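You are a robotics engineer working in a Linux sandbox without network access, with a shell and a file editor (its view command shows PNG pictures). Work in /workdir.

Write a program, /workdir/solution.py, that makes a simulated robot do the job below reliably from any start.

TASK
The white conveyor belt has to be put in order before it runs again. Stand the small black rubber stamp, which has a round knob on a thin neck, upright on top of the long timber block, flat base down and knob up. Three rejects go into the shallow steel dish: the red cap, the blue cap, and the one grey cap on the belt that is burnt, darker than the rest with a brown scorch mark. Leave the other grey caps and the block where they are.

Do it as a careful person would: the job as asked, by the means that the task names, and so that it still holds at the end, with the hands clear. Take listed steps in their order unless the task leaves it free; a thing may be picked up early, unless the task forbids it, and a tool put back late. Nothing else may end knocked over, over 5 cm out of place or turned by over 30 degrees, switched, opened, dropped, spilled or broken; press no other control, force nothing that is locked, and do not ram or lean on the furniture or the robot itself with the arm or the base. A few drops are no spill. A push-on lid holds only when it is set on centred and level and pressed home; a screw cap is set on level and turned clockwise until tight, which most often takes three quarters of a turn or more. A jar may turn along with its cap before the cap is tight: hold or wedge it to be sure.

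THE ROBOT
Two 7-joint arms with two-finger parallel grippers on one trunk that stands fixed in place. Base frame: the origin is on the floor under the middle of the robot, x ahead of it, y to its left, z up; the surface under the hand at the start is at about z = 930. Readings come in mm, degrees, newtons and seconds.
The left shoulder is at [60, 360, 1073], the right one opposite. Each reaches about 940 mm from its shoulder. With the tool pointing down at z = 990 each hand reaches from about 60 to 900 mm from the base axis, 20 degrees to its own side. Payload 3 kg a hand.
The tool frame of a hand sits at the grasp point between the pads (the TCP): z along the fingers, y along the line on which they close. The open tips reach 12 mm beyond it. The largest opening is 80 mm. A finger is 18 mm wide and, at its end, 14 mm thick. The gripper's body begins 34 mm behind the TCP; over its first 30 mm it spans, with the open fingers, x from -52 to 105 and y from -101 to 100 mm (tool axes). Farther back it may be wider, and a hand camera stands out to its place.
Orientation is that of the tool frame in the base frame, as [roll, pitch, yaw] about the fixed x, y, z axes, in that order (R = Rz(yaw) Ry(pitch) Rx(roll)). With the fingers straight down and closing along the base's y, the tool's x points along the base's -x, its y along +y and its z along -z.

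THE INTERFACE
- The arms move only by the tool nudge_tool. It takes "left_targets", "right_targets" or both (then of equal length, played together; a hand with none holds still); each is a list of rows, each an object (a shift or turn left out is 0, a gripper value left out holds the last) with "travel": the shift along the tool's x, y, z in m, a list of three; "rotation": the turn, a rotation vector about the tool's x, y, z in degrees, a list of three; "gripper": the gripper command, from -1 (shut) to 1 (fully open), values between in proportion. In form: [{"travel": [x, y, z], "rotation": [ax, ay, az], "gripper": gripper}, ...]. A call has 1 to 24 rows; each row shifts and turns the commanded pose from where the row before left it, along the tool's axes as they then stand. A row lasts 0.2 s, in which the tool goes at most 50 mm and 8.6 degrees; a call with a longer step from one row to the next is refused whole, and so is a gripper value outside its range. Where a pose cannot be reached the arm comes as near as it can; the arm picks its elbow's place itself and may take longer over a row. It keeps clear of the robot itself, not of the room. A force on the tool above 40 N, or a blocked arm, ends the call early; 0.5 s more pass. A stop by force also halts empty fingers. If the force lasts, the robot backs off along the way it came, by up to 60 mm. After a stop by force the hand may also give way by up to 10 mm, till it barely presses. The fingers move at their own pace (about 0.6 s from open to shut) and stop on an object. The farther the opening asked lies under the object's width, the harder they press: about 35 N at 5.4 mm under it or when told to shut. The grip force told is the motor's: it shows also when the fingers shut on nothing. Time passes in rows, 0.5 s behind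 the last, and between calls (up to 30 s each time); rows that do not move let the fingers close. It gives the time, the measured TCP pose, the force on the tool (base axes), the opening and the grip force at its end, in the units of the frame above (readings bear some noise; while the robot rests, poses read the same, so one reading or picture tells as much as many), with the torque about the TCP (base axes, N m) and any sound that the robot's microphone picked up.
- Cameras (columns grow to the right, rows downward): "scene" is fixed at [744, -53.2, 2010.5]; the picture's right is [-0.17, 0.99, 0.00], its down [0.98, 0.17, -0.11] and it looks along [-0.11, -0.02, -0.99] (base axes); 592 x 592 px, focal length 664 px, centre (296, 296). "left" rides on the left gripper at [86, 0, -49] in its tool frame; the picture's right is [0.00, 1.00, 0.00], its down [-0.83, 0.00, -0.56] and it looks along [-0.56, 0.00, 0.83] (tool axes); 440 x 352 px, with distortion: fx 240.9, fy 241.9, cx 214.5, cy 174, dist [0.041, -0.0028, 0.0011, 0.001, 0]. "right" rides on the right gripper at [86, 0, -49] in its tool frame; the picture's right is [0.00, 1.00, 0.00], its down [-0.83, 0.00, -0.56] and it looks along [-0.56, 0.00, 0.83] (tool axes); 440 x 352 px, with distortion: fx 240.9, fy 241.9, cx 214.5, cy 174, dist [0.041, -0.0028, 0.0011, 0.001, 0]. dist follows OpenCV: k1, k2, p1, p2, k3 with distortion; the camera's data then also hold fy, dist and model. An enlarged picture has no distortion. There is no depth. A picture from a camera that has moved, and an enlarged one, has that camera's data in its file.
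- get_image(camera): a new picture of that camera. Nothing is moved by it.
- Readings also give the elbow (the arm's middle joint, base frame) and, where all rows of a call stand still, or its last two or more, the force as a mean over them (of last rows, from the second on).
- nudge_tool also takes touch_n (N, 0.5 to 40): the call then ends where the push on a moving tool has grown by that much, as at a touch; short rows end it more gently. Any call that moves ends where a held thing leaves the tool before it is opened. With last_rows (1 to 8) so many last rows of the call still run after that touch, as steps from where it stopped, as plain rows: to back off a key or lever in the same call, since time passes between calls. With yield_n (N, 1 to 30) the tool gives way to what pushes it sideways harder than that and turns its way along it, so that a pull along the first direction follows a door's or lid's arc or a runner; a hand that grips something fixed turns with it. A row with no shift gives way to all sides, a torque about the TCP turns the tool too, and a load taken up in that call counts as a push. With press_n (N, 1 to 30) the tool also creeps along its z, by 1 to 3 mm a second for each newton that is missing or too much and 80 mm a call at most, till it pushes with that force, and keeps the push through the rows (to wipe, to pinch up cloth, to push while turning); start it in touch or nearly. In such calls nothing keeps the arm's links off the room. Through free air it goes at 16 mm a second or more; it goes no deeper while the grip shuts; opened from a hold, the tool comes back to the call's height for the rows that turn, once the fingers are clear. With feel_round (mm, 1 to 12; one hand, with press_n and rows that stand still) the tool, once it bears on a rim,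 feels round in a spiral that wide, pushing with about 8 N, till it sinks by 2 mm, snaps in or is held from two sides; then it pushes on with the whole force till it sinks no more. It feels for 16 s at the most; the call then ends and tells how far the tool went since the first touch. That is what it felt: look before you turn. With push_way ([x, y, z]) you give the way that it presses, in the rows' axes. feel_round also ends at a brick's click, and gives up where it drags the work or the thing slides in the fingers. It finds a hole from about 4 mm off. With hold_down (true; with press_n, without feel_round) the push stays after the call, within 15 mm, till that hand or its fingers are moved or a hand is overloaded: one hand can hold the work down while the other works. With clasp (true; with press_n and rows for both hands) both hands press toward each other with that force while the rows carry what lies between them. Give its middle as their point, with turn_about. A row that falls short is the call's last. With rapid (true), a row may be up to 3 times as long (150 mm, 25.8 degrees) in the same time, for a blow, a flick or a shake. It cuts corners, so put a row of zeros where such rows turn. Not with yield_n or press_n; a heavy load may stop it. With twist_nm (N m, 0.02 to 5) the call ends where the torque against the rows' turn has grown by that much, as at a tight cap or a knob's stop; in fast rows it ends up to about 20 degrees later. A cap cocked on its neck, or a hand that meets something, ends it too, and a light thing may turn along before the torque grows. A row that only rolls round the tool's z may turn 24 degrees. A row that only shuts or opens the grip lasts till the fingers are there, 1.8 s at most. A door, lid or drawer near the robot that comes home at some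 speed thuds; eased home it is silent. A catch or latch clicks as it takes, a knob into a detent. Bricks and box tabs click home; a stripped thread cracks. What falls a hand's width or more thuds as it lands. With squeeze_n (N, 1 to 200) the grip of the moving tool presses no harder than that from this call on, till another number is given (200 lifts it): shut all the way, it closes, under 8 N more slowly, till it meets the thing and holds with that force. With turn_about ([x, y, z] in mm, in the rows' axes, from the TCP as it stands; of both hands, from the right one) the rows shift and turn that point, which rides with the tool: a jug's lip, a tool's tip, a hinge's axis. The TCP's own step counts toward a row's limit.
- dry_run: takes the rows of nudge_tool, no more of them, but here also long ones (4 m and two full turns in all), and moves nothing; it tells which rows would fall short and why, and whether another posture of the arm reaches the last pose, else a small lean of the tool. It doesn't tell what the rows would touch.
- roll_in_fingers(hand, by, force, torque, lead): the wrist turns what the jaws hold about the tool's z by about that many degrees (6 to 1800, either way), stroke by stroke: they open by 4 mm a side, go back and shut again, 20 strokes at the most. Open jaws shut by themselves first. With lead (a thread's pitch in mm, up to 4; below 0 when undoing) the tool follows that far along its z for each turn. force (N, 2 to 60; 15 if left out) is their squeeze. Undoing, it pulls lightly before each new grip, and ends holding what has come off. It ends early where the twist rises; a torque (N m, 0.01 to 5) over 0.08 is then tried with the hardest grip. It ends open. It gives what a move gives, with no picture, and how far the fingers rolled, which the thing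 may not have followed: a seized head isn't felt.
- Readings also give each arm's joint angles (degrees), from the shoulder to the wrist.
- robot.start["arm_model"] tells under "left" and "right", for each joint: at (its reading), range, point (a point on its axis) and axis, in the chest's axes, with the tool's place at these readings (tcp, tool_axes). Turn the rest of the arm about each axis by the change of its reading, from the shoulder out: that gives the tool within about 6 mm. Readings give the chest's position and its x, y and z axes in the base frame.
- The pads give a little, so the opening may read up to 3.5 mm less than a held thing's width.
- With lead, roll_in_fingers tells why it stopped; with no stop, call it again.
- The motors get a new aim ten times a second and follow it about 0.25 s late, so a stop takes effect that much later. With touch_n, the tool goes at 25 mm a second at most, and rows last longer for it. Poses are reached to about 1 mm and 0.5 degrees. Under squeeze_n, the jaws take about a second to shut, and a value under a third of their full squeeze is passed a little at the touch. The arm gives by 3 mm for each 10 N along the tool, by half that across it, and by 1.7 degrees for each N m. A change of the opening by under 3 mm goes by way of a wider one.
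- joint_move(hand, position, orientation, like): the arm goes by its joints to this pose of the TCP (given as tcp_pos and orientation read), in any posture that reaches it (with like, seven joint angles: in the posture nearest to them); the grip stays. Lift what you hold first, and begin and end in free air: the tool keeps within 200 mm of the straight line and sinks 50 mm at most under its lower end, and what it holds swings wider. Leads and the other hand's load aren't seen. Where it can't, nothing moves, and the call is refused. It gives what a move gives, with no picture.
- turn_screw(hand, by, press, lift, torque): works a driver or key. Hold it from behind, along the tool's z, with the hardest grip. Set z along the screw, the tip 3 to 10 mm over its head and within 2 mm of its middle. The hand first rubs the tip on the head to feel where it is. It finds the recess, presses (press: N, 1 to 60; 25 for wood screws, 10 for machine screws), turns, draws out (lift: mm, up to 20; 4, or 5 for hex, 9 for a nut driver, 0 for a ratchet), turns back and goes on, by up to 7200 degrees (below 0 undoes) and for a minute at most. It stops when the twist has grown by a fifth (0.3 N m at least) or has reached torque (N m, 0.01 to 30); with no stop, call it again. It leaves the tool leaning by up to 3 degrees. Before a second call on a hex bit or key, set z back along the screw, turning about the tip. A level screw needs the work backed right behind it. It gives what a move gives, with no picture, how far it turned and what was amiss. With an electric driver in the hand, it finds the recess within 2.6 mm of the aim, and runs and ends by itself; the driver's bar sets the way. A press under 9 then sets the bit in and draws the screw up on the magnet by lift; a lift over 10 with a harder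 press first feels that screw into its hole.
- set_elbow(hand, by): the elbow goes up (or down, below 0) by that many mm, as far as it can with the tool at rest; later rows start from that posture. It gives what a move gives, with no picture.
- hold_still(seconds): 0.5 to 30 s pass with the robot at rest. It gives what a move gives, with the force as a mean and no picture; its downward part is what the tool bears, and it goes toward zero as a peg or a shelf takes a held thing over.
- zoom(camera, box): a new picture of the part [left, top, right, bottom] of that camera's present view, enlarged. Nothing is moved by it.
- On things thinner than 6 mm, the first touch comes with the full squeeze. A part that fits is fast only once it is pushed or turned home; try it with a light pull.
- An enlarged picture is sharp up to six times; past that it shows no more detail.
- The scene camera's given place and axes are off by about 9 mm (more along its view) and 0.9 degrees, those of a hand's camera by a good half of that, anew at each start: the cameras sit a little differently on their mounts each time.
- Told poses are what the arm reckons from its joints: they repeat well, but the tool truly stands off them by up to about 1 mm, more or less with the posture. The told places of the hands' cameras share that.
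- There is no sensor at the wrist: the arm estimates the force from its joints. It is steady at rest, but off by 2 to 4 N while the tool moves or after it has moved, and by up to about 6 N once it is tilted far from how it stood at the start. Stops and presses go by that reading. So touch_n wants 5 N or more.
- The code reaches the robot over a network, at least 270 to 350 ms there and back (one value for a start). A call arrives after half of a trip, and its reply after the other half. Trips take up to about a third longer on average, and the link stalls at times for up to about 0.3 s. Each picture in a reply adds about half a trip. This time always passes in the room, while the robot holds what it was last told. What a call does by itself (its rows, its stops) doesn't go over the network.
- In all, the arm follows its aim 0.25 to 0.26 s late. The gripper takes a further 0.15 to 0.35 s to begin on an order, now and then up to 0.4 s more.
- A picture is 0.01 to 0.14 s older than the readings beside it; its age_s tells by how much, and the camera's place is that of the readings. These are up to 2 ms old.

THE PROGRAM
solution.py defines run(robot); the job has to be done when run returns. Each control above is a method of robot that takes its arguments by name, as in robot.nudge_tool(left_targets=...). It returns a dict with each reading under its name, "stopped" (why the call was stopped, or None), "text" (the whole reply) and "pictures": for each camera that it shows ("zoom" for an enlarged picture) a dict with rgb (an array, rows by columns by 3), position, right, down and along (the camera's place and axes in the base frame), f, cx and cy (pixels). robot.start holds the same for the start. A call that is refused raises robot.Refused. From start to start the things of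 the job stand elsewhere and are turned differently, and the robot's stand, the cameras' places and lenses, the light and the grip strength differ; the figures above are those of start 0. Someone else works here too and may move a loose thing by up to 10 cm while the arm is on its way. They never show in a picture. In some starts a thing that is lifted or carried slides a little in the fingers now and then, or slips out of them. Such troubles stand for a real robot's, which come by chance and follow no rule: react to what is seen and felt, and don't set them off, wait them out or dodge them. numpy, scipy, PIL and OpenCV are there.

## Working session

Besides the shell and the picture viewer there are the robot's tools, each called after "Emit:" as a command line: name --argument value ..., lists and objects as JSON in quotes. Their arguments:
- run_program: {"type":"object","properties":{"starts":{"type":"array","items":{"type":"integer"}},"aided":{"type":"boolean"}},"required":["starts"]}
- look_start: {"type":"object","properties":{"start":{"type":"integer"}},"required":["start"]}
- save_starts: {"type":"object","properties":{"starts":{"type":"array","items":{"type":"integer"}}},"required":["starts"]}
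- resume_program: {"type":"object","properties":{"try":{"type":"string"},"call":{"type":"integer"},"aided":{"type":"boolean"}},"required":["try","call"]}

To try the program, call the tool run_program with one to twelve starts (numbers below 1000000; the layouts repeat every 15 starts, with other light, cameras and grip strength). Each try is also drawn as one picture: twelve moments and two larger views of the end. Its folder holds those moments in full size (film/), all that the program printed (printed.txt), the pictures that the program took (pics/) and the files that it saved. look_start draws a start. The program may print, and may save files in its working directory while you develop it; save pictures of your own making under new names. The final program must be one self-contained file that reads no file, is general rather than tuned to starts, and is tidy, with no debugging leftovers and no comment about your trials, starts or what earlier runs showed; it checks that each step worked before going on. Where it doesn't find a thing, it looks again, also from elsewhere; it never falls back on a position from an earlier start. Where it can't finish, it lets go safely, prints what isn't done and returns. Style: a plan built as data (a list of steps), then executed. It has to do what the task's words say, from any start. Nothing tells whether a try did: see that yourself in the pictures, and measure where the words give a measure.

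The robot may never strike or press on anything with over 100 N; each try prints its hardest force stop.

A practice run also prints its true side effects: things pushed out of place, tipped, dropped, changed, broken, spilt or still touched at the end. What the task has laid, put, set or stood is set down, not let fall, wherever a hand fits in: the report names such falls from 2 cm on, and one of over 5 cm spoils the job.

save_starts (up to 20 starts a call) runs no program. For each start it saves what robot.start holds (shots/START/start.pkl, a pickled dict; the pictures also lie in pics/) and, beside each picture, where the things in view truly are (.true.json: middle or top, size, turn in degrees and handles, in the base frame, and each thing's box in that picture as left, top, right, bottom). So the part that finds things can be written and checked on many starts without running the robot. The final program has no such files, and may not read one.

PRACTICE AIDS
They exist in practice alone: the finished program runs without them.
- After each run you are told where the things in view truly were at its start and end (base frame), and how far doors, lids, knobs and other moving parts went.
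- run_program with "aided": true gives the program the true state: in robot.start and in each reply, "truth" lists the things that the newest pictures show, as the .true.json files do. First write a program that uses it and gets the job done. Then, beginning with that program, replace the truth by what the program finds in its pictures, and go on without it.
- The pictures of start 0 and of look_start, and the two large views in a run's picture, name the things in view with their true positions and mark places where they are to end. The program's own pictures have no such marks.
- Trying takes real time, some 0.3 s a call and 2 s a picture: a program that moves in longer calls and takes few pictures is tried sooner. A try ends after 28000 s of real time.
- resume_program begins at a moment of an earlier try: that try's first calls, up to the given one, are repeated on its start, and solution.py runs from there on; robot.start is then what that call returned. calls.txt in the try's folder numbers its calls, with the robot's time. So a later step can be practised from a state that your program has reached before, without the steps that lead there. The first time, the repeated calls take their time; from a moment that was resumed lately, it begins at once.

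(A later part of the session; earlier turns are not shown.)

```bash
cd /workdir/dev; cat p3_vision.py p4_rig.py
```

```text
from p2_world import *


# ---------------------------------------------------------------- seeing

MOUNT_DOUBT = {"scene": np.array([9, 9, 14, 0.9, 0.9, 0.9]), "left": np.array([5, 5, 5, 0.5, 0.5, 0.5]),
               "right": np.array([5, 5, 5, 0.5, 0.5, 0.5])}
LEAST_GREY = 0.45
BLOB_AREAS = {"block": (4000, 90000), "stamp": (900, 9000), "cap": (450, 3600)}


def sample(image, pixels):
    pixels = pixels.astype(np.float32)
    return cv2.remap(image, pixels[..., 0], pixels[..., 1], cv2.INTER_LINEAR)


def grown(mask, pixels):
    size = 2 * max(1, int(round(pixels))) + 1
    return cv2.dilate(mask.astype(np.uint8), cv2.getStructuringElement(cv2.MORPH_ELLIPSE, (size, size))) > 0


def summit(score):
    """The row and column of a map's highest point, finer than its grid."""
    patch = np.pad(score, 3)
    row, column = np.unravel_index(score.argmax(), score.shape)
    weight = np.maximum(patch[row:row + 7, column:column + 7] - 0.9 * score.max(), 0) + 1e-9
    return [row, column] + np.array([weight.sum(axis=1), weight.sum(axis=0)]) @ np.arange(-3, 4) / weight.sum()


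def hull_distance(corner_points, points):
    """Signed distance of plane points from the convex hull of the corner points."""
    hull = corner_points[cv2.convexHull(corner_points.astype(np.float32), returnPoints=False)[:, 0]]
    edges = np.roll(hull, -1, axis=0) - hull
    normals = np.column_stack([edges[:, 1], -edges[:, 0]]) / (np.linalg.norm(edges, axis=1, keepdims=True) + 1e-12)
    return (points @ normals.T - (hull * normals).sum(1)).max(axis=1)


class View:
    """One picture, free of distortion and balanced to the belt's white, with its camera."""

    def __init__(self, camera, picture, mount, robot_balls, finger_parts):
        self.camera = camera
        self.robot_balls, self.finger_parts = robot_balls, finger_parts
        self.told = shift(picture["position"])
        axes = np.column_stack([picture["right"], picture["down"], picture["along"]])
        self.told[:3, :3] = Rotation.from_matrix(axes).as_matrix()
        self.focal = np.array([picture["f"], picture.get("fy", picture["f"])], float)
        self.centre = np.array([picture["cx"], picture["cy"]]) - 0.5
        self.rgb = np.asarray(picture["rgb"], np.float32)
        self.framed = np.ones(self.rgb.shape[:2], np.float32)
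        if picture.get("dist") is not None:
            lens = np.array([[self.focal[0], 0, self.centre[0]], [0, self.focal[1], self.centre[1]], [0, 0, 1]])
            self.rgb, self.framed = (cv2.undistort(image, lens, np.array(picture["dist"], float))
                                     for image in (self.rgb, self.framed))
        self.framed[[0, -1]] = self.framed[:, [0, -1]] = 0
        self.set_mount(mount)
        self.mask_robot()
        self.balance()

    def set_mount(self, mount):
        error = shift(mount[:3])
        error[:3, :3] = Rotation.from_rotvec(mount[3:], degrees=True).as_matrix()
        self.pose = self.told @ error
        self.eye = self.pose[:3, 3]

    def local(self, points):
        return (points - self.eye) @ self.pose[:3, :3]

    def project(self, points):
        local = self.local(points)
        return local[..., :2] / np.maximum(local[..., 2:], 5.0) * self.focal + self.centre

    def scale(self, point):
        """Pixels for each mm at this point."""
        return self.focal[0] / max(self.local(point)[2], 20.0)

    def ground(self, pixels, z):
        """Where the pixels' rays meet the level z."""
        flat = (np.asarray(pixels, float) - self.centre) / self.focal
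        rays = np.concatenate([flat, np.ones(flat.shape[:-1] + (1,))], axis=-1) @ self.pose[:3, :3].T
        return self.eye + rays * (z - self.eye[2]) / np.minimum(rays[..., 2:], -1e-3)

    def paint(self, parts):
        mask = np.zeros(self.framed.shape, np.uint8)
        for part in parts:
            pixels = np.clip(self.project(part), -5000, 5000)
            cv2.fillConvexPoly(mask, cv2.convexHull(np.round(pixels * 8).astype(np.int32)), 1, shift=3)
        return mask > 0

    def silhouette(self, thing):
        return self.paint([apply(thing.pose, part) for part in SHAPES[thing.shape]])

    def mask_robot(self):
        covered = (self.paint(self.finger_parts) | (self.framed < 0.99)).astype(np.uint8)
        local = self.local(self.robot_balls[:, :3])
        ahead = local[:, 2] > self.robot_balls[:, 3] + 40
        radii = (self.robot_balls[ahead, 3] + 10) * self.focal[0] / local[ahead, 2]
        for pixel, radius in zip(self.project(self.robot_balls[ahead, :3]), radii):
            if np.abs(pixel).max() < 20000:
                cv2.circle(covered, (int(pixel[0]), int(pixel[1])), int(radius), 1, -1)
        self.free = covered == 0

    def balance(self):
        rows, columns = np.nonzero(self.free[::3, ::3])
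        pixels = np.column_stack([columns, rows]) * 3
        places = self.ground(pixels, BELT_Z)
        ahead = (np.abs(places[:, 0] - 820) < 330) & (np.abs(places[:, 1] + 80) < 480)
        colours = self.rgb[::3, ::3][rows, columns]
        colours = colours[ahead] if ahead.sum() > 300 else colours
        pale = colours[colours.min(axis=1) >= np.percentile(colours.min(axis=1), 60)] if len(colours) else [[255] * 3]
        self.colour = cv2.GaussianBlur(self.rgb, (0, 0), 0.6) / np.maximum(np.median(pale, axis=0), 20).astype(np.float32)

    def cue(self, name):
        """The pixels that may belong to a kind of thing, and a map that rises across its edge."""
        red, green, blue = np.moveaxis(self.colour, 2, 0)
        light, chroma = self.colour.mean(axis=2), np.ptp(self.colour, axis=2)
        reddish = (red - np.maximum(green, blue)) / (red + 0.15)
        if name == "red cap":
            return reddish > 0.33, red - green
        if name == "blue cap":
            return (blue - red) / (blue + 0.15) > 0.3, blue - red
        if name == "block":
            warm = (red - blue) / (red + blue + 0.1)
            return (warm > 0.15) & (warm < 0.6) & (reddish < 0.3), red - blue
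        if name == "stamp":
            return (self.colour.max(axis=2) < 0.36) & (chroma < 0.1), -self.colour.max(axis=2)
        return (light < 0.6) & (chroma < 0.16), -light

    def sees(self, points, world=None):
        """Which of the points lie in plain view; given the world, those behind its block do not."""
        free = (sample(self.free.astype(np.float32), self.project(points)[None])[0] > 0.99) & (self.local(points)[:, 2] > 20)
        return free if world is None else free & ~world.hidden(points, self.eye)

    def blobs(self, name, z):
        """Patches of the right colour and size, each with its place at the level z."""
        mask = self.cue(name)[0] & self.free
        mask = cv2.morphologyEx(mask.astype(np.uint8), cv2.MORPH_CLOSE, np.ones((3, 3), np.uint8))
        least, most = BLOB_AREAS[shape_of(name)]
        for contour in cv2.findContours(mask, cv2.RETR_EXTERNAL, cv2.CHAIN_APPROX_NONE)[0]:
            if len(contour) < 14:
                continue
            blob = cv2.drawContours(np.zeros_like(mask), [contour], 0, 1, -1) > 0
            middle = np.argwhere(blob).mean(axis=0)[::-1]
            place = self.ground(middle, z)
            facing = unit(self.local(place))[2]
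            if least < blob.sum() * facing / self.scale(place) ** 2 < most:
                yield blob, contour[:, 0].astype(float), middle

    def outline(self, name, blob, contour, z, cover):
        """The blob's true edge points as rays, without those where something covers it."""
        contour = contour[np.linspace(0, len(contour) - 1, min(len(contour), 120)).astype(int)]
        soft = cv2.GaussianBlur(blob.astype(np.float32), (0, 0), 1.5)
        outward = -np.column_stack([sample(cv2.Sobel(soft, -1, *way), contour[None])[0] for way in ((1, 0), (0, 1))])
        outward /= np.linalg.norm(outward, axis=1, keepdims=True) + 1e-6
        steps = np.linspace(-2.0, 3.5, 12)
        line = contour[:, None] + outward[:, None] * steps[:, None]
        fall = np.maximum(-np.diff(sample(self.cue(name)[1], line), axis=1), 0) ** 3 + 1e-12
        edge = contour + outward * (fall @ (steps[1:] + steps[:-1]) / 2 / fall.sum(axis=1))[:, None]
        return (edge[self.sees(self.ground(line[:, -1], z), cover)] - self.centre) / self.focal

    def misfit(self, shape, pose, outline):
        """How far the edge points lie outside the shape's silhouette, in mm."""
        parts = [self.local(apply(pose, part)) for part in SHAPES[shape]]
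        flat = [part[:, :2] / np.maximum(part[:, 2:], 5.0) for part in parts]
        return np.min([hull_distance(part, outline) for part in flat], axis=0) * parts[0][:, 2].mean()

    def fit(self, shape, outline, pose_of, guesses, rounds=25):
        """The pose, among those that pose_of makes from numbers, whose silhouette suits the outline."""
        def errors(numbers):
            return self.misfit(shape, pose_of(numbers), outline)

        guesses = sorted(guesses, key=lambda numbers: np.abs(errors(numbers)).mean())[:3]
        rough = [least_squares(errors, guess, loss="soft_l1", f_scale=3, max_nfev=rounds) for guess in guesses]
        best = min(rough, key=lambda result: result.cost)
        return pose_of(least_squares(errors, best.x, loss="cauchy", max_nfev=rounds).x)

    def rate(self, thing, blob, cover):
        """How well a fitted thing explains a blob, from 0 to 1."""
        shown = self.sees(apply(thing.pose, np.vstack(SHAPES[thing.shape])), cover).mean()
        model = self.silhouette(thing) & self.free
        margin = 2 * self.scale(thing.place)
        filled = (model & grown(blob, margin)).sum() / max(model.sum(), 1)
        spilt = (blob & ~grown(model, margin)).sum() / blob.sum()
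        limit = max(1.5, 0.8 / self.scale(thing.place))
        snug = (np.abs(self.misfit(thing.shape, thing.pose, thing.outline)) < limit).mean()
        return filled * (1 - spilt) * (0.5 + 0.5 * snug) * min(1.0, 0.3 + shown)

    def find(self, name, world):
        """All things of this kind that the picture shows on the belt, the likeliest first."""
        shape, block = shape_of(name), world.things.get("block")
        cover = None if name == "block" or block is None else world
        tall = {"block": 60.0, "stamp": 18.0, "cap": 11.0}[shape]
        found = []
        for blob, contour, middle in self.blobs(name, BELT_Z + tall):
            levels = [BELT_Z]
            if cover is not None and block.distance(self.ground(middle, BLOCK_TOP + tall)) < 50:
                levels.append(BLOCK_TOP)
            if shape == "cap" and world.in_dish(self.ground(middle, DISH_FLOOR + tall)):
                levels = [DISH_FLOOR]
            fits = []
            for level, (rest, resting) in product(levels, RESTS[shape].items()):
                place = self.ground(middle, level + tall + 12 * (rest == "standing"))
                if not world.on_belt(place, -20) or np.linalg.norm(place - self.eye) > 1500:
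                    continue
                outline = self.outline(name, blob, contour, level + tall, cover)
                if len(outline) < 12:
                    continue
                turns = [[]] if shape == "cap" else [[angle] for angle in range(0, 360 if shape == "stamp" else 180, 20)]
                pose = self.fit(shape, outline, lambda v: shift([v[0], v[1], level]) @ turn(Z, sum(v[2:])) @ resting,
                                [np.r_[place[:2], angle] for angle in turns])
                thing = Thing(shape, pose, rest, level, outline=outline)
                foot = apply(pose @ np.linalg.inv(resting), np.array([[0, 0, 1.0]]))[0]
                if cover is None or (block.distance(foot) < 3) == (level == BLOCK_TOP):
                    thing.quality = self.rate(thing, blob, cover)
                    fits.append(thing)
            if fits:
                found.append(max(fits, key=lambda thing: thing.quality))
        return sorted((thing for thing in found if thing.quality > 0.5), key=lambda thing: -thing.quality)

    def from_above(self, image, low, high, z, step):
        """The image as if seen from straight above at the level z; rows run along x, columns along y."""
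        xs, ys = np.arange(low[0], high[0], step), np.arange(low[1], high[1], step)
        points = np.column_stack(grid(xs, ys, [z])).reshape(len(xs), len(ys), 3)
        pixels = self.project(points)
        seen = (sample(self.free.astype(np.float32), pixels) > 0.99) & (self.local(points)[..., 2] > 20)
        return sample(image, pixels), seen

    def circle_scores(self, light, low, high, z, radius, step):
        """For each centre, how much of a circle at the level z is darker inside than outside, from -1 to 1."""
        light, seen = self.from_above(light, low, high, z, step)
        light = cv2.GaussianBlur(light, (0, 0), 0.8)
        slope = cv2.Sobel(light, -1, 0, 1) + 1j * cv2.Sobel(light, -1, 1, 0)
        edges = slope / np.sqrt(np.abs(slope) ** 2 + 0.25 ** 2) * ~grown(~seen, 2)
        offsets = np.arange(-45, 46) * step
        spot = offsets[:, None] + 1j * offsets[None] + 1e-9
        circle = np.exp(-0.5 * ((np.abs(spot) - radius) / (0.75 * step)) ** 2)
        kernel = circle / circle.sum() * spot / np.abs(spot)
        return sum(cv2.filter2D(part(edges).astype(np.float32), -1, part(kernel).astype(np.float32))
                   for part in (np.real, np.imag))

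    def find_dish(self, world, step=2.0):
        """The dish, known by the dark wall between the circles of its rim and its floor."""
        light, low = self.colour.mean(axis=2), world.low - 60
        score = (self.circle_scores(light, low, world.high, BELT_Z + DISH_HEIGHT - 1, DISH_RADIUS, step)
                 - self.circle_scores(light, low, world.high, DISH_FLOOR, DISH_FLOOR_RADIUS, step)) / 2
        dish = Thing("dish", shift([*(low + step * summit(score)), BELT_Z]), quality=float(score.max()))
        return [dish] if dish.quality > 0.25 and world.on_belt(dish.place, 30) else []

    def find_grey_in_dish(self, world):
        """A grey cap on the dish's shiny floor, known by the dark circles of its flange and its mouth."""
        light, middle = np.log(self.colour.mean(axis=2) + 0.05), world.things["dish"].place[:2]
        low, high = middle - 75, middle + 74.5
        score = (self.circle_scores(light, low, high, DISH_FLOOR + 6, CAP_RADIUS, 1.0)
                 + self.circle_scores(light, low, high, DISH_FLOOR + CAP_HEIGHT - 1, CAP_MOUTH, 1.0)) / 2
        coloured = (self.cue("red cap")[0] | self.cue("blue cap")[0]).astype(np.float32)
        score[cv2.blur(self.from_above(coloured, low, high, DISH_FLOOR + 12, 1.0)[0], (25, 25)) > 0.4] = 0
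        score[np.hypot(*np.mgrid[-75:75, -75:75]) > DISH_FLOOR_RADIUS - 12] = 0
        cap = Thing("cap", shift([*(low + summit(score)), DISH_FLOOR]) @ RESTS["cap"]["flat"], floor=DISH_FLOOR,
                    quality=float(score.max()))
        return [cap] if cap.quality > LEAST_GREY else []

    def belies(self, block):
        """Whether the picture shows that the block no longer stands in this place."""
        scale = self.scale(block.place)
        model, wood = self.silhouette(block), self.cue("block")[0]
        bare = model & ~grown(wood, 5 * scale)
        strayed = wood & grown(model, 60 * scale) & ~grown(model, 5 * scale)
        print('belies', (bare & self.free).sum() / scale ** 2, (strayed & self.free).sum() / scale ** 2, (model & self.free).sum() / scale ** 2)
        return ((bare | strayed) & self.free).sum() / scale ** 2 > 600

    def shade(self, cap):
        return self.colour[self.silhouette(cap)].mean()

    def scorch(self, cap):
        """The brown area on a cap, in square mm."""
        red, green, blue = np.moveaxis(self.colour, 2, 0)
        brown = (red - green > 0.035 + 0.12 * red) & (red - blue > 0.05 + 0.2 * red) & (red < 0.6) & (green > 0.4 * red)
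        return (brown & self.silhouette(cap) & self.free).sum() / self.scale(cap.place) ** 2


def calibrate(sightings, things, mounts):
    """Fit the cameras' mounts and the things' places to all sightings at once."""
    names, cameras = sorted(things), sorted(mounts)
    doubt = np.concatenate([MOUNT_DOUBT[camera] for camera in cameras] + [[60.0, 60.0, 20.0]] * len(names))
    first = 6 * len(cameras)

    def unpack(numbers):
        values = numbers * doubt
        moves = values[first:].reshape(-1, 3)
        poses = {name: shift(things[name].place + [dx, dy, 0]) @ turn(Z, angle)
                 @ shift(-things[name].place) @ things[name].pose for name, (dx, dy, angle) in zip(names, moves)}
        return dict(zip(cameras, values[:first].reshape(-1, 6))), poses

    def errors(numbers, softness):
        fitted, poses = unpack(numbers)
        parts = [numbers]
        for view, name, thing in sightings:
            view.set_mount(fitted[view.camera])
            off = view.misfit(thing.shape, poses[name], thing.outline)
            weight = np.sqrt((24 if name == "block" else 8) / len(off))
            parts.append(weight * np.sign(off) * softness * np.sqrt(np.log1p((off / softness) ** 2)))
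        return np.concatenate(parts)

    numbers = np.r_[np.concatenate([mounts[camera] for camera in cameras]), np.zeros(len(doubt) - first)] / doubt
    for softness in (12.0, 3.0, 1.0):
        numbers = least_squares(errors, numbers, args=(softness,), max_nfev=8).x
    errors(numbers, 1.0)
    return unpack(numbers)


def belt_edges(views, world, step=3.0):
    """The belt's extent: walking out from the things, where the plain white ends."""
    low, high = np.array([200.0, -1000.0]), np.array([1500.0, 800.0])
    things = list(world.things.values()) + world.greys
    white = seen = 0.0
    for view in views:
        plain = (view.colour.mean(axis=2) > 0.62) & (np.ptp(view.colour, axis=2) < 0.12)
        bare = ~grown(np.any([view.silhouette(thing) for thing in things], axis=0), 6)
        maps, visible = view.from_above(np.dstack([plain & bare, bare]).astype(np.float32), low, high, BELT_Z, step)
        white, seen = white + maps[..., 0] * visible, seen + maps[..., 1] * visible
    start = ((np.mean([thing.place[:2] for thing in things], axis=0) - low) / step).astype(int)
    edges = np.empty((2, 2))
    for axis, half in ((0, 160), (1, 90)):
        band = np.arange(max(start[1 - axis] - half, 0), min(start[1 - axis] + half, seen.shape[1 - axis]))
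        count = seen.take(band, 1 - axis).sum(axis=1 - axis)
        share = white.take(band, 1 - axis).sum(axis=1 - axis) / np.maximum(count, 1)
        ends = np.flatnonzero((share < 0.25) & (count > 25))
        before, after = ends[ends < start[axis]], ends[ends > start[axis]]
        edges[:, axis] = before.max(initial=0), after.min(initial=len(share))
    return low + step * edges[0], low + step * edges[1]


def grey_caps(views, world):
    """The grey caps on the belt that two pictures agree on or one shows well, the darkest first."""
    found = [(cap, view) for view in views for cap in view.find("grey cap", world)
             if world.on_belt(cap.place, 25) and cap.floor == BELT_Z
             and all(thing.distance(cap.place[None])[0] > 12 for thing in world.things.values())]
    found.sort(key=lambda pair: pair[0].quality * unit(pair[0].place - pair[1].eye)[2])
    caps = []
    while found:
        alike = [np.linalg.norm(cap.place - found[0][0].place) < 25 for cap, _ in found]
        group = [pair for pair, same in zip(found, alike) if same]
        found = [pair for pair, same in zip(found, alike) if not same]
        if sum(cap.quality for cap, _ in group) > 0.85:
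            caps.append((np.median([view.shade(cap) for cap, view in group]), group[0][0]))
    return [cap for _, cap in sorted(caps, key=lambda pair: pair[0])]
from p3_vision import *


# ---------------------------------------------------------------- the robot's controls

FREE_PACE, CARRY_PACE, SLOW_PACE, FINE_PACE = (45.0, 8.0), (28.0, 6.0), (5.0, 4.0), (1.5, 2.0)
ROWS_A_CALL = 24
LOAD_BALL = balls([[0, 0, 10]], 60.0)


class Mishap(Exception):
    """Something went otherwise than planned, so that it is time to look and plan again."""


class Rig:
    """The robot's controls, in terms of poses."""

    def __init__(self, robot):
        self.robot, self.reading = robot, robot.start
        self.arms = {hand: Arm(hand, robot.start) for hand in HANDS}
        self.mounts = {camera: np.zeros(6) for camera in MOUNT_DOUBT}
        self.frames = {camera: np.shape(picture["rgb"])[1::-1] for camera, picture in robot.start["pictures"].items()}

    def pose(self, hand):
        pose = shift(self.reading[hand + "_tcp_pos"])
        pose[:3, :3] = Rotation.from_euler("xyz", self.reading[hand + "_orientation"], degrees=True).as_matrix()
        return pose

    def joints(self, hand):
        return np.array(self.reading[hand + "_joint angles"])

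    def opening(self, hand):
        return self.reading[hand + "_width"]

    def rows(self, hand, poses):
        chain = np.concatenate([self.pose(hand)[None], poses])
        return [{"travel": (step[:3, 3] / 1000).tolist(), "rotation": rotation_vector(step).tolist()}
                for step in np.linalg.inv(chain[:-1]) @ chain[1:]]

    def nudge(self, hand, rows, **options):
        self.reading = self.robot.nudge_tool(**{hand + "_targets": rows}, **options)
        return self.reading["stopped"]

    def reaches(self, hand, poses):
        """Whether the arm can go straight from pose to pose."""
        try:
            return "fall short" not in self.robot.dry_run(**{hand + "_targets": self.rows(hand, poses)})["text"]
        except self.robot.Refused:
            return False

    def feel(self, hand, goal, pace, **options):
        """Go straight toward the goal, and tell what stopped the hand, if anything did."""
        rows = self.rows(hand, between(self.pose(hand), goal, *pace))
        for first in range(0, len(rows), ROWS_A_CALL):
            if self.nudge(hand, rows[first:first + ROWS_A_CALL], **options):
                break
        return self.reading["stopped"]

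    def glide(self, hand, goal, pace=FREE_PACE, **options):
        """Go straight to the goal."""
        if max(gap(self.pose(hand), goal)) < 1:
            return
        stopped = self.feel(hand, goal, pace, **options)
        distance, angle = gap(self.pose(hand), goal)
        if stopped or distance > 12 or angle > 6:
            raise Mishap(f"the {hand} hand ended {distance:.0f} mm from its aim ({stopped or 'out of reach'})")

    def swing(self, hand, goal, joints):
        """Go by the joints, through free air, to the goal in the given posture."""
        angles = Rotation.from_matrix(goal[:3, :3]).as_euler("xyz", degrees=True)
        try:
            self.reading = self.robot.joint_move(hand=hand, position=goal[:3, 3].tolist(),
                                                 orientation=angles.tolist(), like=joints.tolist())
        except self.robot.Refused:
            return False
        if self.reading["stopped"]:
            raise Mishap(f"the {hand} arm was stopped ({self.reading['stopped']})")
        return True

    def grip(self, hand, opening, **options):
        """Send the fingers to an opening, and tell where they end."""
        self.nudge(hand, [{"gripper": 2 * opening / FULL_OPENING - 1}, {}, {}], **options)
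        return self.opening(hand)

    def look(self, camera, box=None):
        if box is None:
            picture = self.robot.get_image(camera=camera)["pictures"][camera]
        else:
            picture = self.robot.zoom(camera=camera, box=box)["pictures"]["zoom"]
        spheres, fingers = [], []
        for hand in HANDS:
            pose, opening = self.pose(hand), self.opening(hand)
            if hand == camera:
                fingers = [apply(pose, corners(np.subtract(low, 4), np.add(high, 4)))
                           for low, high in finger_boxes(opening)]
            else:
                spheres += [self.arms[hand].link_balls(self.joints(hand)[None])[0],
                            carry(pose, np.vstack([HAND_BALLS, finger_balls(opening), LOAD_BALL]))]
        return View(camera, picture, self.mounts[camera], np.vstack(spheres), fingers)

    def enlarge(self, view, place, field):
        """An enlarged picture, field mm high, of a place that the camera's present view shows."""
        frame = np.array(self.frames[view.camera])
        size = frame * np.clip(field * view.scale(place) / frame[1], 1 / 6, 1)
        corner = np.clip(view.project(place) - size / 2, 0, frame - size)
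        return self.look(view.camera, np.r_[corner, corner + size].astype(int).tolist())
```

```bash
cd /workdir/dev; cat p5_plan.py p6_rake.py
```

```text
from p4_rig import *


# ---------------------------------------------------------------- planning

HOVER, LIFT, FLOOR_GAP, PAD_END = 70.0, 30.0, 2.5, 12.0
OPENINGS = {"stamp": 42.0, "cap": 54.0, "dish": 30.0}
RELEASE_OPENINGS = {"stamp": 44.0, "cap": 48.0, "dish": 24.0}
RELAY_COST = 4.0
SAFE_LEVEL, SWING = BELT_Z + 230, 50.0
HANDY_SPOT = np.array([570.0, 0.0, BELT_Z])
CAMERA_PLACE, CAMERA_SLANT = np.array([86.0, 0.0, -49.0]), 34.2


def lack(value, least, plenty):
    """A cost: none from plenty on, 1 at least, and endless under that."""
    return np.where(value < least, np.inf, (np.maximum(plenty - value, 0) / (plenty - least)) ** 2)


def hand_pose(place, heading, lean):
    """A hand that points down and leans toward the heading, which is also the way that its camera looks."""
    return shift(place) @ turn(Z, heading) @ turn(Y, -np.asarray(lean, float)) @ turn(Y, 180)


def backed(poses, distance=HOVER):
    return poses @ shift(-distance * Z)


def lifted(poses, height=LIFT):
    return shift(height * Z) @ poses


def skin_balls(shape):
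    return balls(np.vstack(SHAPES[shape]))


@dataclass
class Move:
    """How one hand takes a thing and where it lets go of it."""
    hand: str
    goal: str
    grasp: np.ndarray
    release: np.ndarray
    cost: float


class Planner:
    def __init__(self, arms, world):
        self.arms, self.world = arms, world

    def strain(self, hand, poses, costs, opening, held=None):
        """Add to the costs how tight each pose is for the hand and the arm; also gives the postures."""
        arm, clearance = self.arms[hand], self.world.clearance
        joints = np.zeros((len(poses), 7))
        slack = np.min([arm.slack(stage) for stage in (poses, backed(poses), lifted(poses))], axis=0)
        costs = costs + 2 * lack(slack, 3, 40)
        fingers = finger_balls(opening)
        tests = (lambda at: 3 * lack(clearance(carry(at, fingers), [held], floor_slack=30), 1.5, 14),
                 lambda at: 3 * lack(clearance(carry(at, HAND_BALLS), [held]), 3, 22),
                 lambda at: lack(clearance(carry(backed(at, HOVER / 2), np.vstack([HAND_BALLS, fingers])), [held]), 3, 10))
        for test in tests:
            alive = np.isfinite(costs)
            if alive.any():
                costs[alive] += test(poses[alive])
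        alive = np.isfinite(costs)
        if alive.any():
            joints[alive], more = self.postures(hand, poses[alive])
            costs[alive] += more
        return costs, joints

    def postures(self, hand, poses):
        """The arm's postures for tool poses, and how tight each is for its joints and links."""
        arm = self.arms[hand]
        joints, reached = arm.solve(poses)
        links = arm.link_balls(joints)
        return joints, (np.where(reached, 0, np.inf) + lack(arm.freedom(joints), 6, 30)
                        + lack(self.world.clearance(links, guard=RAIL_HEIGHT), 0, 30)
                        + lack(self.world.clearance(links[:, 3:]), -20, 30).clip(max=1) * 2)

    def grasps(self, thing):
        """Tool poses that take hold of a thing, their costs, and a label that is the same for like holds."""
        if thing.shape == "stamp":
            spin, lean, flip = grid(np.arange(0, 360, 5), np.arange(-48, 79, 6), [0, 180])
            poses = thing.pose @ shift(KNOB_HEIGHT * Z) @ turn(Z, spin) @ turn(Y, 90 + lean) @ turn(Z, flip)
            costs = 6 * poses[:, 2, 1] ** 2 + lack(-poses[:, 2, 2], 0.15, 0.5) + ((lean - 22) / 50) ** 2
            labels = lean + flip
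        else:
            heading, labels = grid(np.arange(0, 360, 10), np.arange(-42, 43, 7))
            poses, costs = hand_pose(np.tile(thing.place, (len(heading), 1)), heading, labels), (labels / 30) ** 2
        wide = OPENINGS[thing.shape] / 2 + 14
        tips = apply(poses, corners((-9, -wide, PAD_END), (9, wide, PAD_END)))
        rise = np.maximum(thing.floor + FLOOR_GAP - tips[..., 2].min(axis=1), 0)
        upward = poses[:, 2, :3] * [1, 0, 1]
        offset = upward * (rise / np.maximum((upward ** 2).sum(axis=1), 1e-3))[:, None]
        return poses @ shift(offset), costs + 2 * lack(PAD_END + offset[:, 2], 3, 9), labels

    def holds(self, name):
        """The feasible holds on a thing as (cost, hand, tool pose, posture), the best first."""
        thing = self.world.things[name]
        poses, costs, labels = self.grasps(thing)
        options = []
        for hand in HANDS:
            totals, joints = self.strain(hand, poses, costs, OPENINGS[thing.shape], name)
            bests = {np.where(labels == label, totals, np.inf).argmin() for label in np.unique(labels)}
            options += [(totals[best], hand, poses[best], joints[best]) for best in bests if np.isfinite(totals[best])]
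        return sorted(options, key=lambda option: option[0])

    def spots_on_block(self):
        """Upright poses along the block's top, dearer where an arm still has to pass for a cap."""
        along, yaw = grid(np.arange(-90, 91, 30), np.arange(0, 360, 10))
        poses = self.world.things["block"].pose @ shift(np.outer(along, X) + BLOCK_SIZE[2] * Z) @ turn(Z, yaw)
        costs = (along / 100) ** 2 + 1.5 * np.sin(np.radians(yaw)) ** 2
        for name in set(REJECTS) & set(self.world.things):
            for _, hand, grasp, joints in self.holds(name)[:1]:
                arm = np.vstack([self.arms[hand].link_balls(joints[None])[0], carry(grasp, HAND_BALLS)])
                room = (stamp_distance(apply(np.linalg.inv(poses), arm[:, :3])) - arm[:, 3]).min(axis=1)
                costs += 4 * lack(room, -50, 60).clip(max=1)
        return poses, costs

    def spots_in_dish(self, name):
        """Three places side by side, none toward the belt's nearest edge; failing those, any other or on top."""
        world, dish = self.world, self.world.things["dish"].place
        edge = (180, 270, 0, 90)[np.argmin(np.r_[dish[:2] - world.low, world.high - dish[:2]])]
        places = np.vstack([ring(32, 0, 12), ring(20, 0, 6), ring(20, CAP_HEIGHT, 6)])
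        places = apply(shift([*dish[:2], DISH_FLOOR]) @ turn(Z, edge + 60), places)
        costs = np.r_[3.0 * (np.arange(12) % 4 > 0), np.full(6, 4.0), np.full(6, 12.0)]
        for other in set(REJECTS) & set(world.things) - {name}:
            costs[:18] += lack(np.linalg.norm((places[:18] - world.things[other].place)[:, :2], axis=1), 2 * CAP_RADIUS, 50)
        spot, yaw = grid(np.arange(len(places)), np.arange(0, 360, 20))
        return shift(places[spot.astype(int)]) @ turn(Z, yaw), costs[spot.astype(int)]

    def spots_on_belt(self, name):
        """Free places that both hands reach with ease."""
        offsets = np.column_stack(grid(np.arange(-100, 151, 50), np.arange(-200, 201, 50), [0]))
        room = self.world.clearance(balls(HANDY_SPOT + offsets + 20 * Z)[:, None], [name], floor_slack=999)
        costs = (offsets ** 2).sum(axis=1) / 150 ** 2 + 4 * lack(room, 60, 140)
        best, yaw = grid(np.argsort(costs)[:10], np.arange(0, 360, 20))
        return shift(HANDY_SPOT + offsets[best.astype(int)]) @ turn(Z, yaw), costs[best.astype(int)]

    def rests(self, name, goal):
        """Poses in which a thing may be left at the goal, and their costs."""
        if goal == "block":
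            return self.spots_on_block()
        thing = self.world.things[name]
        if name == "dish":
            return thing.pose[None], np.zeros(1)
        spots, costs = self.spots_in_dish(name) if goal == "dish" else self.spots_on_belt(name)
        return spots @ shift(-thing.place * [1, 1, 0] - thing.floor * Z) @ thing.pose, costs

    def release(self, name, rests, hand, hold, joints):
        """The best tool pose for letting go in one of the rests, and its cost; hold is the thing's pose in the tool."""
        poses = rests[0] @ np.linalg.inv(hold)
        costs, postures = self.strain(hand, poses, rests[1], RELEASE_OPENINGS[shape_of(name)], name)
        costs += (np.abs(postures - joints).max(axis=1) / 150) ** 2
        return poses[costs.argmin()], costs.min()

    def move(self, name, goal):
        """The best way to bring a thing to the goal in one go, or None."""
        rests, best = self.rests(name, goal), None
        for cost, hand, grasp, joints in self.holds(name):
            if best is None or cost + rests[1].min() < best.cost:
                hold = np.linalg.inv(grasp) @ self.world.things[name].pose
                release, more = self.release(name, rests, hand, hold, joints)
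                if cost + more < (np.inf if best is None else best.cost):
                    best = Move(hand, goal, grasp, release, cost + more)
        return best

    def next_move(self, name, goal):
        """The move to the goal or, where that is much the tighter, to a handier place on the belt; or None."""
        direct = self.move(name, goal)
        if direct and direct.cost < RELAY_COST:
            return direct
        relay = self.move(name, "belt")
        return direct if direct and (relay is None or direct.cost < relay.cost + RELAY_COST) else relay

    def raised(self, hand, pose, rise):
        """The pose lifted by so much, and drawn in as far as the arm's length asks."""
        arm = self.arms[hand]
        if rise <= 0:
            return pose
        inward = unit((arm.shoulder - pose[:3, 3]) * [1, 1, 0])
        options = shift(np.outer(np.arange(0, 400, 5), inward) + rise * Z) @ pose
        return options[np.argmax(arm.slack(options) > min(20, arm.slack(pose)))]

    def aloft(self, hand, pose, spheres):
        """The pose raised till the spheres and the wrist stand above everything on the belt."""
        placed = carry(pose, np.vstack([spheres, WRIST_BALL]))
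        return self.raised(hand, pose, SAFE_LEVEL - (placed[:, 2] - placed[:, 3]).min())

    def route(self, hand, start, goal, spheres, skip):
        """The lowest clear way of straight legs from start to goal, or None."""
        wanted = min(20, self.world.clearance(carry(np.array([start, goal]), spheres), skip).min() - 1)
        for height in np.arange(min(start[2, 3], goal[2, 3]), BELT_Z + 400, 25):
            stops = [start, *(self.raised(hand, end, height - end[2, 3]) for end in (start, goal)), goal]
            legs = [(a, b) for a, b in zip(stops, stops[1:]) if a is not b]
            way = np.concatenate([between(a, b, 15, 6) for a, b in legs])
            if self.world.clearance(carry(way, spheres), skip).min() > wanted:
                return np.array([b for _, b in legs])
        return None

    def flight(self, hand, joints, goal, spheres):
        """Poses and postures, a short swing apart, that lead aloft from a posture to a place over the goal."""
        arm, over = self.arms[hand], self.aloft(hand, goal, spheres)
        last = arm.solve(over[None], arm.solve(goal[None])[0])[0][0]
        way = np.linspace(joints, last, 2 + int(np.abs(last - joints).max() / SWING))[1:]
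        poses = np.array([*(self.aloft(hand, pose, spheres) for pose in arm.forward(way)[0][:-1]), over])
        return poses, arm.solve(poses, way)[0]

    def viewpoints(self, place, distance, hands):
        """Hands and poses from which a hand's camera sees a place, each from another side, the best first."""
        far, slant, heading = grid(distance * np.array([1, 1.3, 1.7]), [10, 25, 40, 55], np.arange(0, 360, 15))
        poses = (hand_pose(np.tile(place, (len(far), 1)), heading, slant - CAMERA_SLANT)
                 @ shift(-CAMERA_PLACE - np.outer(far, turn(Y, -CAMERA_SLANT)[:3, 2])))
        room = self.world.clearance(carry(poses, np.vstack([HAND_BALLS, finger_balls(FULL_OPENING)])))
        costs = (slant / 35) ** 2 + 2 * (far / distance - 1) + lack(room, 30, 60)
        costs[self.world.hidden(place, apply(poses, CAMERA_PLACE[None])[:, 0], 15)] += 10
        totals = np.array([self.strain(hand, poses, costs, FULL_OPENING)[0] for hand in hands])
        while np.isfinite(totals.min()):
            hand, best = np.unravel_index(totals.argmin(), totals.shape)
            yield hands[hand], poses[best]
            totals[:, np.cos(np.radians(heading - heading[best])) > 0.4] = np.inf
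from p5_plan import *


# ---------------------------------------------------------------- planning to draw in a stamp that no hand reaches
#
# The empty dish serves as a rake: pinched by its wall and stood on edge, it reaches past the fingers.

STAMP_BALLS = np.array([[-21, 6, 10, 10], [0, 6, 10, 10], [21, 6, 10, 10], [0, 0, 30, 7], [0, 0, 44, 9],
                        [0, 0, KNOB_HEIGHT, KNOB_RADIUS]], float)
STAMP_CENTRE, STAMP_GYRATION = 26.0, 28.0
PINCH_DEPTH, RUN_UP, EASY_REACH = 4.0, 6.0, 760.0
MOVABLE = ("stamp", "dish", "red cap", "blue cap")


def wall_pinch(around, side, slant):
    """Tool poses, in the dish's frame, that pinch its wall; the slant is a lean along the rim."""
    wall = shift([DISH_RADIUS - 1, 0, DISH_HEIGHT]) @ turn(Y, DISH_FLARE) @ shift(-PINCH_DEPTH * Z) @ DOWN
    return turn(Z, around) @ wall @ turn(Z, np.where(np.asarray(side) < 0, -90, 90)) @ turn(Y, slant)


def planar(points):
    return points[..., 0] + 1j * points[..., 1]


def pushed(stamp, blades, ways, steps=30):
    """The stamp's spheres after each set of blade points has been drawn along its way.

    The stamp slides without momentum, and each push lies halfway between the way and the contact's normal.
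    """
    spheres = carry(stamp.pose, STAMP_BALLS)
    centre = np.full(len(ways), planar(apply(stamp.pose, STAMP_CENTRE * Z[None])[0]))
    discs, each = np.tile(planar(spheres), (len(ways), 1)), np.arange(len(ways))
    radii, step = spheres[:, 3] - 2, planar(ways) / steps
    squared_rise = (blades[:, None, :, 2] - spheres[:, 2, None]) ** 2
    reach = np.sqrt(np.maximum(radii[:, None] ** 2 - squared_rise, 0))
    blades = planar(blades)
    for _ in range(steps):
        blades = blades + step[:, None]
        offsets = discs[:, :, None] - blades[:, None]
        depths = (reach - np.abs(offsets)).reshape(len(ways), len(spheres) * blades.shape[1])
        deepest = depths.argmax(axis=1)
        normal = offsets.reshape(depths.shape)[each, deepest]
        push = np.maximum(depths[each, deepest], 0) * (normal / np.abs(normal) + step / np.abs(step)) / 2
        lever = blades[each, deepest % blades.shape[1]] - centre
        spin = (lever.conj() * push).imag / (STAMP_GYRATION ** 2 + np.abs(lever) ** 2)
        moved = centre + push - 1j * spin * lever
        discs, centre = moved[:, None] + (discs - centre[:, None]) * np.exp(1j * spin)[:, None], moved
    return np.stack(np.broadcast_arrays(discs.real, discs.imag, spheres[:, 2], spheres[:, 3]), axis=-1)


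@dataclass
class Stroke:
    """One straight sweep of the dish over the belt."""
    hand: str
    pinch: np.ndarray
    start: np.ndarray
    way: np.ndarray
    cost: float


class RakePlanner(Planner):
    def remoteness(self, spheres):
        """How far a stamp, given by its spheres, lies from an easy grasp."""
        middle, knob = spheres[..., :3].mean(axis=-2), spheres[..., -1, :3]
        far = np.min([np.abs(planar(middle - arm.shoulder)) for arm in self.arms.values()], axis=0)
        return np.maximum(far - EASY_REACH, 0) + np.maximum(90 - self.world.things["block"].distance(knob), 0) / 2

    def swung_up(self, hand, poses, height):
        """Poses raised by turning the whole arm about its shoulder, which keeps them as much in reach."""
        shoulder = self.arms[hand].shoulder
        away = self.world.things["stamp"].place - shoulder
        swing = turn(np.cross(away, Z), np.degrees(height / np.linalg.norm(away)))
        return shift(shoulder) @ swing @ shift(-shoulder) @ poses

    def placed(self, heading, length, yaw, tilt, aside, height):
        """Poses of the dish close over the belt and just behind the stamp, and the ways that it is to go."""
        spheres = carry(self.world.things["stamp"].pose, STAMP_BALLS)
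        frames = shift([*spheres[1, :2], 0]) @ turn(Z, heading)
        dishes = shift(np.outer(aside, Y)) @ turn(Z, yaw) @ turn(Y, tilt) @ shift(-DISH_HEIGHT / 2 * Z)
        points = apply(dishes, SHAPES["dish"][0])
        rise = BELT_Z + height - points[..., 2].min(axis=1)
        offsets = apply(np.linalg.inv(frames) @ shift(-np.outer(rise, Z)), spheres[:, :3])[:, :, None] - points[:, None]
        room = (spheres[:, 3, None] + RUN_UP) ** 2 - offsets[..., 1] ** 2 - offsets[..., 2] ** 2
        ahead = np.where(room > 0, offsets[..., 0] - np.sqrt(np.abs(room)), 0).min(axis=(1, 2))
        return frames @ shift(np.outer(ahead, X) + np.outer(rise, Z)) @ dishes, length[:, None] * frames[:, :3, 0]

    def rate_strokes(self, hand, dishes, ways, pinches, bounds):
        """What each sweep leaves to do and how tight it is, as far as its bound; and whether it is sound."""
        world, arm, stamp = self.world, self.arms[hand], self.world.things["stamp"]
        body = np.vstack([HAND_BALLS[::3], finger_balls(3)[::6]])
        rim, before = skin_balls("dish"), self.remoteness(carry(stamp.pose, STAMP_BALLS))
        stages = np.array([self.swung_up(hand, dishes, 40)] + [shift(share * ways) @ dishes for share in (0, 0.3, 0.6, 1)])
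        tools = stages @ pinches
        costs, sound = np.zeros(len(dishes)), np.ones(len(dishes), bool)

        def need(values, least, plenty):
            costs[some] += lack(np.maximum(values, least), least, plenty) + 0.7 * np.maximum(least - values, 0)
            sound[some] &= values > least - 1
            return costs < bounds

        some = np.ones(len(dishes), bool)
        need(-apply(dishes, rim[:, :3])[..., 2].min(axis=1), -BELT_Z - 17, -BELT_Z - 6)
        some = need(arm.slack(tools).min(axis=0), 1, 25)
        some = need(world.clearance(carry(stages[:, some], rim), MOVABLE, 99).min(axis=0), 3, 10)
        some = need(world.clearance(carry(tools[:, some], body), MOVABLE).min(axis=0), 4, 16)
        points = apply(dishes[some], rim[:, :3])
        after = pushed(stamp, np.take_along_axis(points, np.argsort(points[..., 2:], axis=1)[:, :36], axis=1), ways[some])
        left = self.remoteness(after)
        costs[some] += left / 20
        need(before - left, 12, 20)
        some = need(world.clearance(after, set(MOVABLE) - {"dish"}, 99), 2, 15)
        need(-self.postures(hand, tools[1, some])[1].clip(max=10), -3, 0)
        return costs, sound

    def stroke(self, hand, pinch=None):
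        """The best sweep that a search finds for a hand, with the given pinch on the dish or with any; or None.

        The search breeds from the best sweeps so far, in separate families for each way that the dish faces.
        """
        inward = bearing(self.arms[hand].shoulder - self.world.things["stamp"].place)
        low, high = np.transpose([(inward - 110, inward + 110), (50, 240), (0, 359), (0, 135), (-80, 80), (5, 17),
                                  (60, 300), (-1, 1), (-45, 45)])
        chance = np.random.default_rng(0)

        def unpack(numbers):
            pinches = wall_pinch(*numbers.T[6:]) if pinch is None else turn(Z, numbers[:, 6]) @ pinch
            return *self.placed(*numbers.T[:6]), pinches

        def family(numbers):
            return (numbers[:, 2] // 60).astype(int) + 6 * (numbers[:, 7] > 0) + 12 * (numbers[:, 0] > inward)

        best, costs, bounds, found = np.empty((0, len(low))), np.empty(0), np.full(24, 60.0), None
        for spread in [None] * 10 + list(np.geomspace(0.2, 0.005, 40)):
            if spread is None:
                numbers = chance.uniform(low, high, (1500, len(low)))
            else:
                numbers = np.repeat(best, 1200 // len(best), axis=0)
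                numbers = np.clip(numbers + spread * (high - low) * chance.laplace(0, 0.4, numbers.shape), low, high)
            dishes, ways, pinches = unpack(numbers)
            more, sound = self.rate_strokes(hand, dishes, ways, pinches, bounds[family(numbers)])
            kept = more < bounds[family(numbers)]
            for at in np.flatnonzero(kept & sound):
                if found is None or more[at] < found.cost:
                    found = Stroke(hand, pinches[at], dishes[at] @ pinches[at], ways[at], more[at]); fn = numbers[at]
            best, costs = np.vstack([best, numbers[kept]]), np.r_[costs, more[kept]]
            for kind in np.unique(family(best)):
                bounds[kind] = min(np.sort(costs[family(best) == kind])[:4][-1], costs.min() + 100 * (spread or 1) + 3)
            kept = costs <= bounds[family(best)]
            best, costs = best[kept], costs[kept]
        print('stroke', hand, best[costs.argmin()].round(), costs.min().round(1), found and (fn.round(), found.cost.round(1)))
        return found

    def fetch_dish(self, stroke):
        """The move that picks up the dish with the stroke's pinch, or None."""
        poses = self.world.things["dish"].pose @ turn(Z, np.arange(0, 360, 5)) @ stroke.pinch
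        costs = self.strain(stroke.hand, poses, np.zeros(len(poses)), OPENINGS["dish"], "dish")[0]
        print('fetch', costs.min())
        best = costs.argmin()
        return Move(stroke.hand, "belt", poses[best], poses[best], costs[best]) if np.isfinite(costs[best]) else None
```

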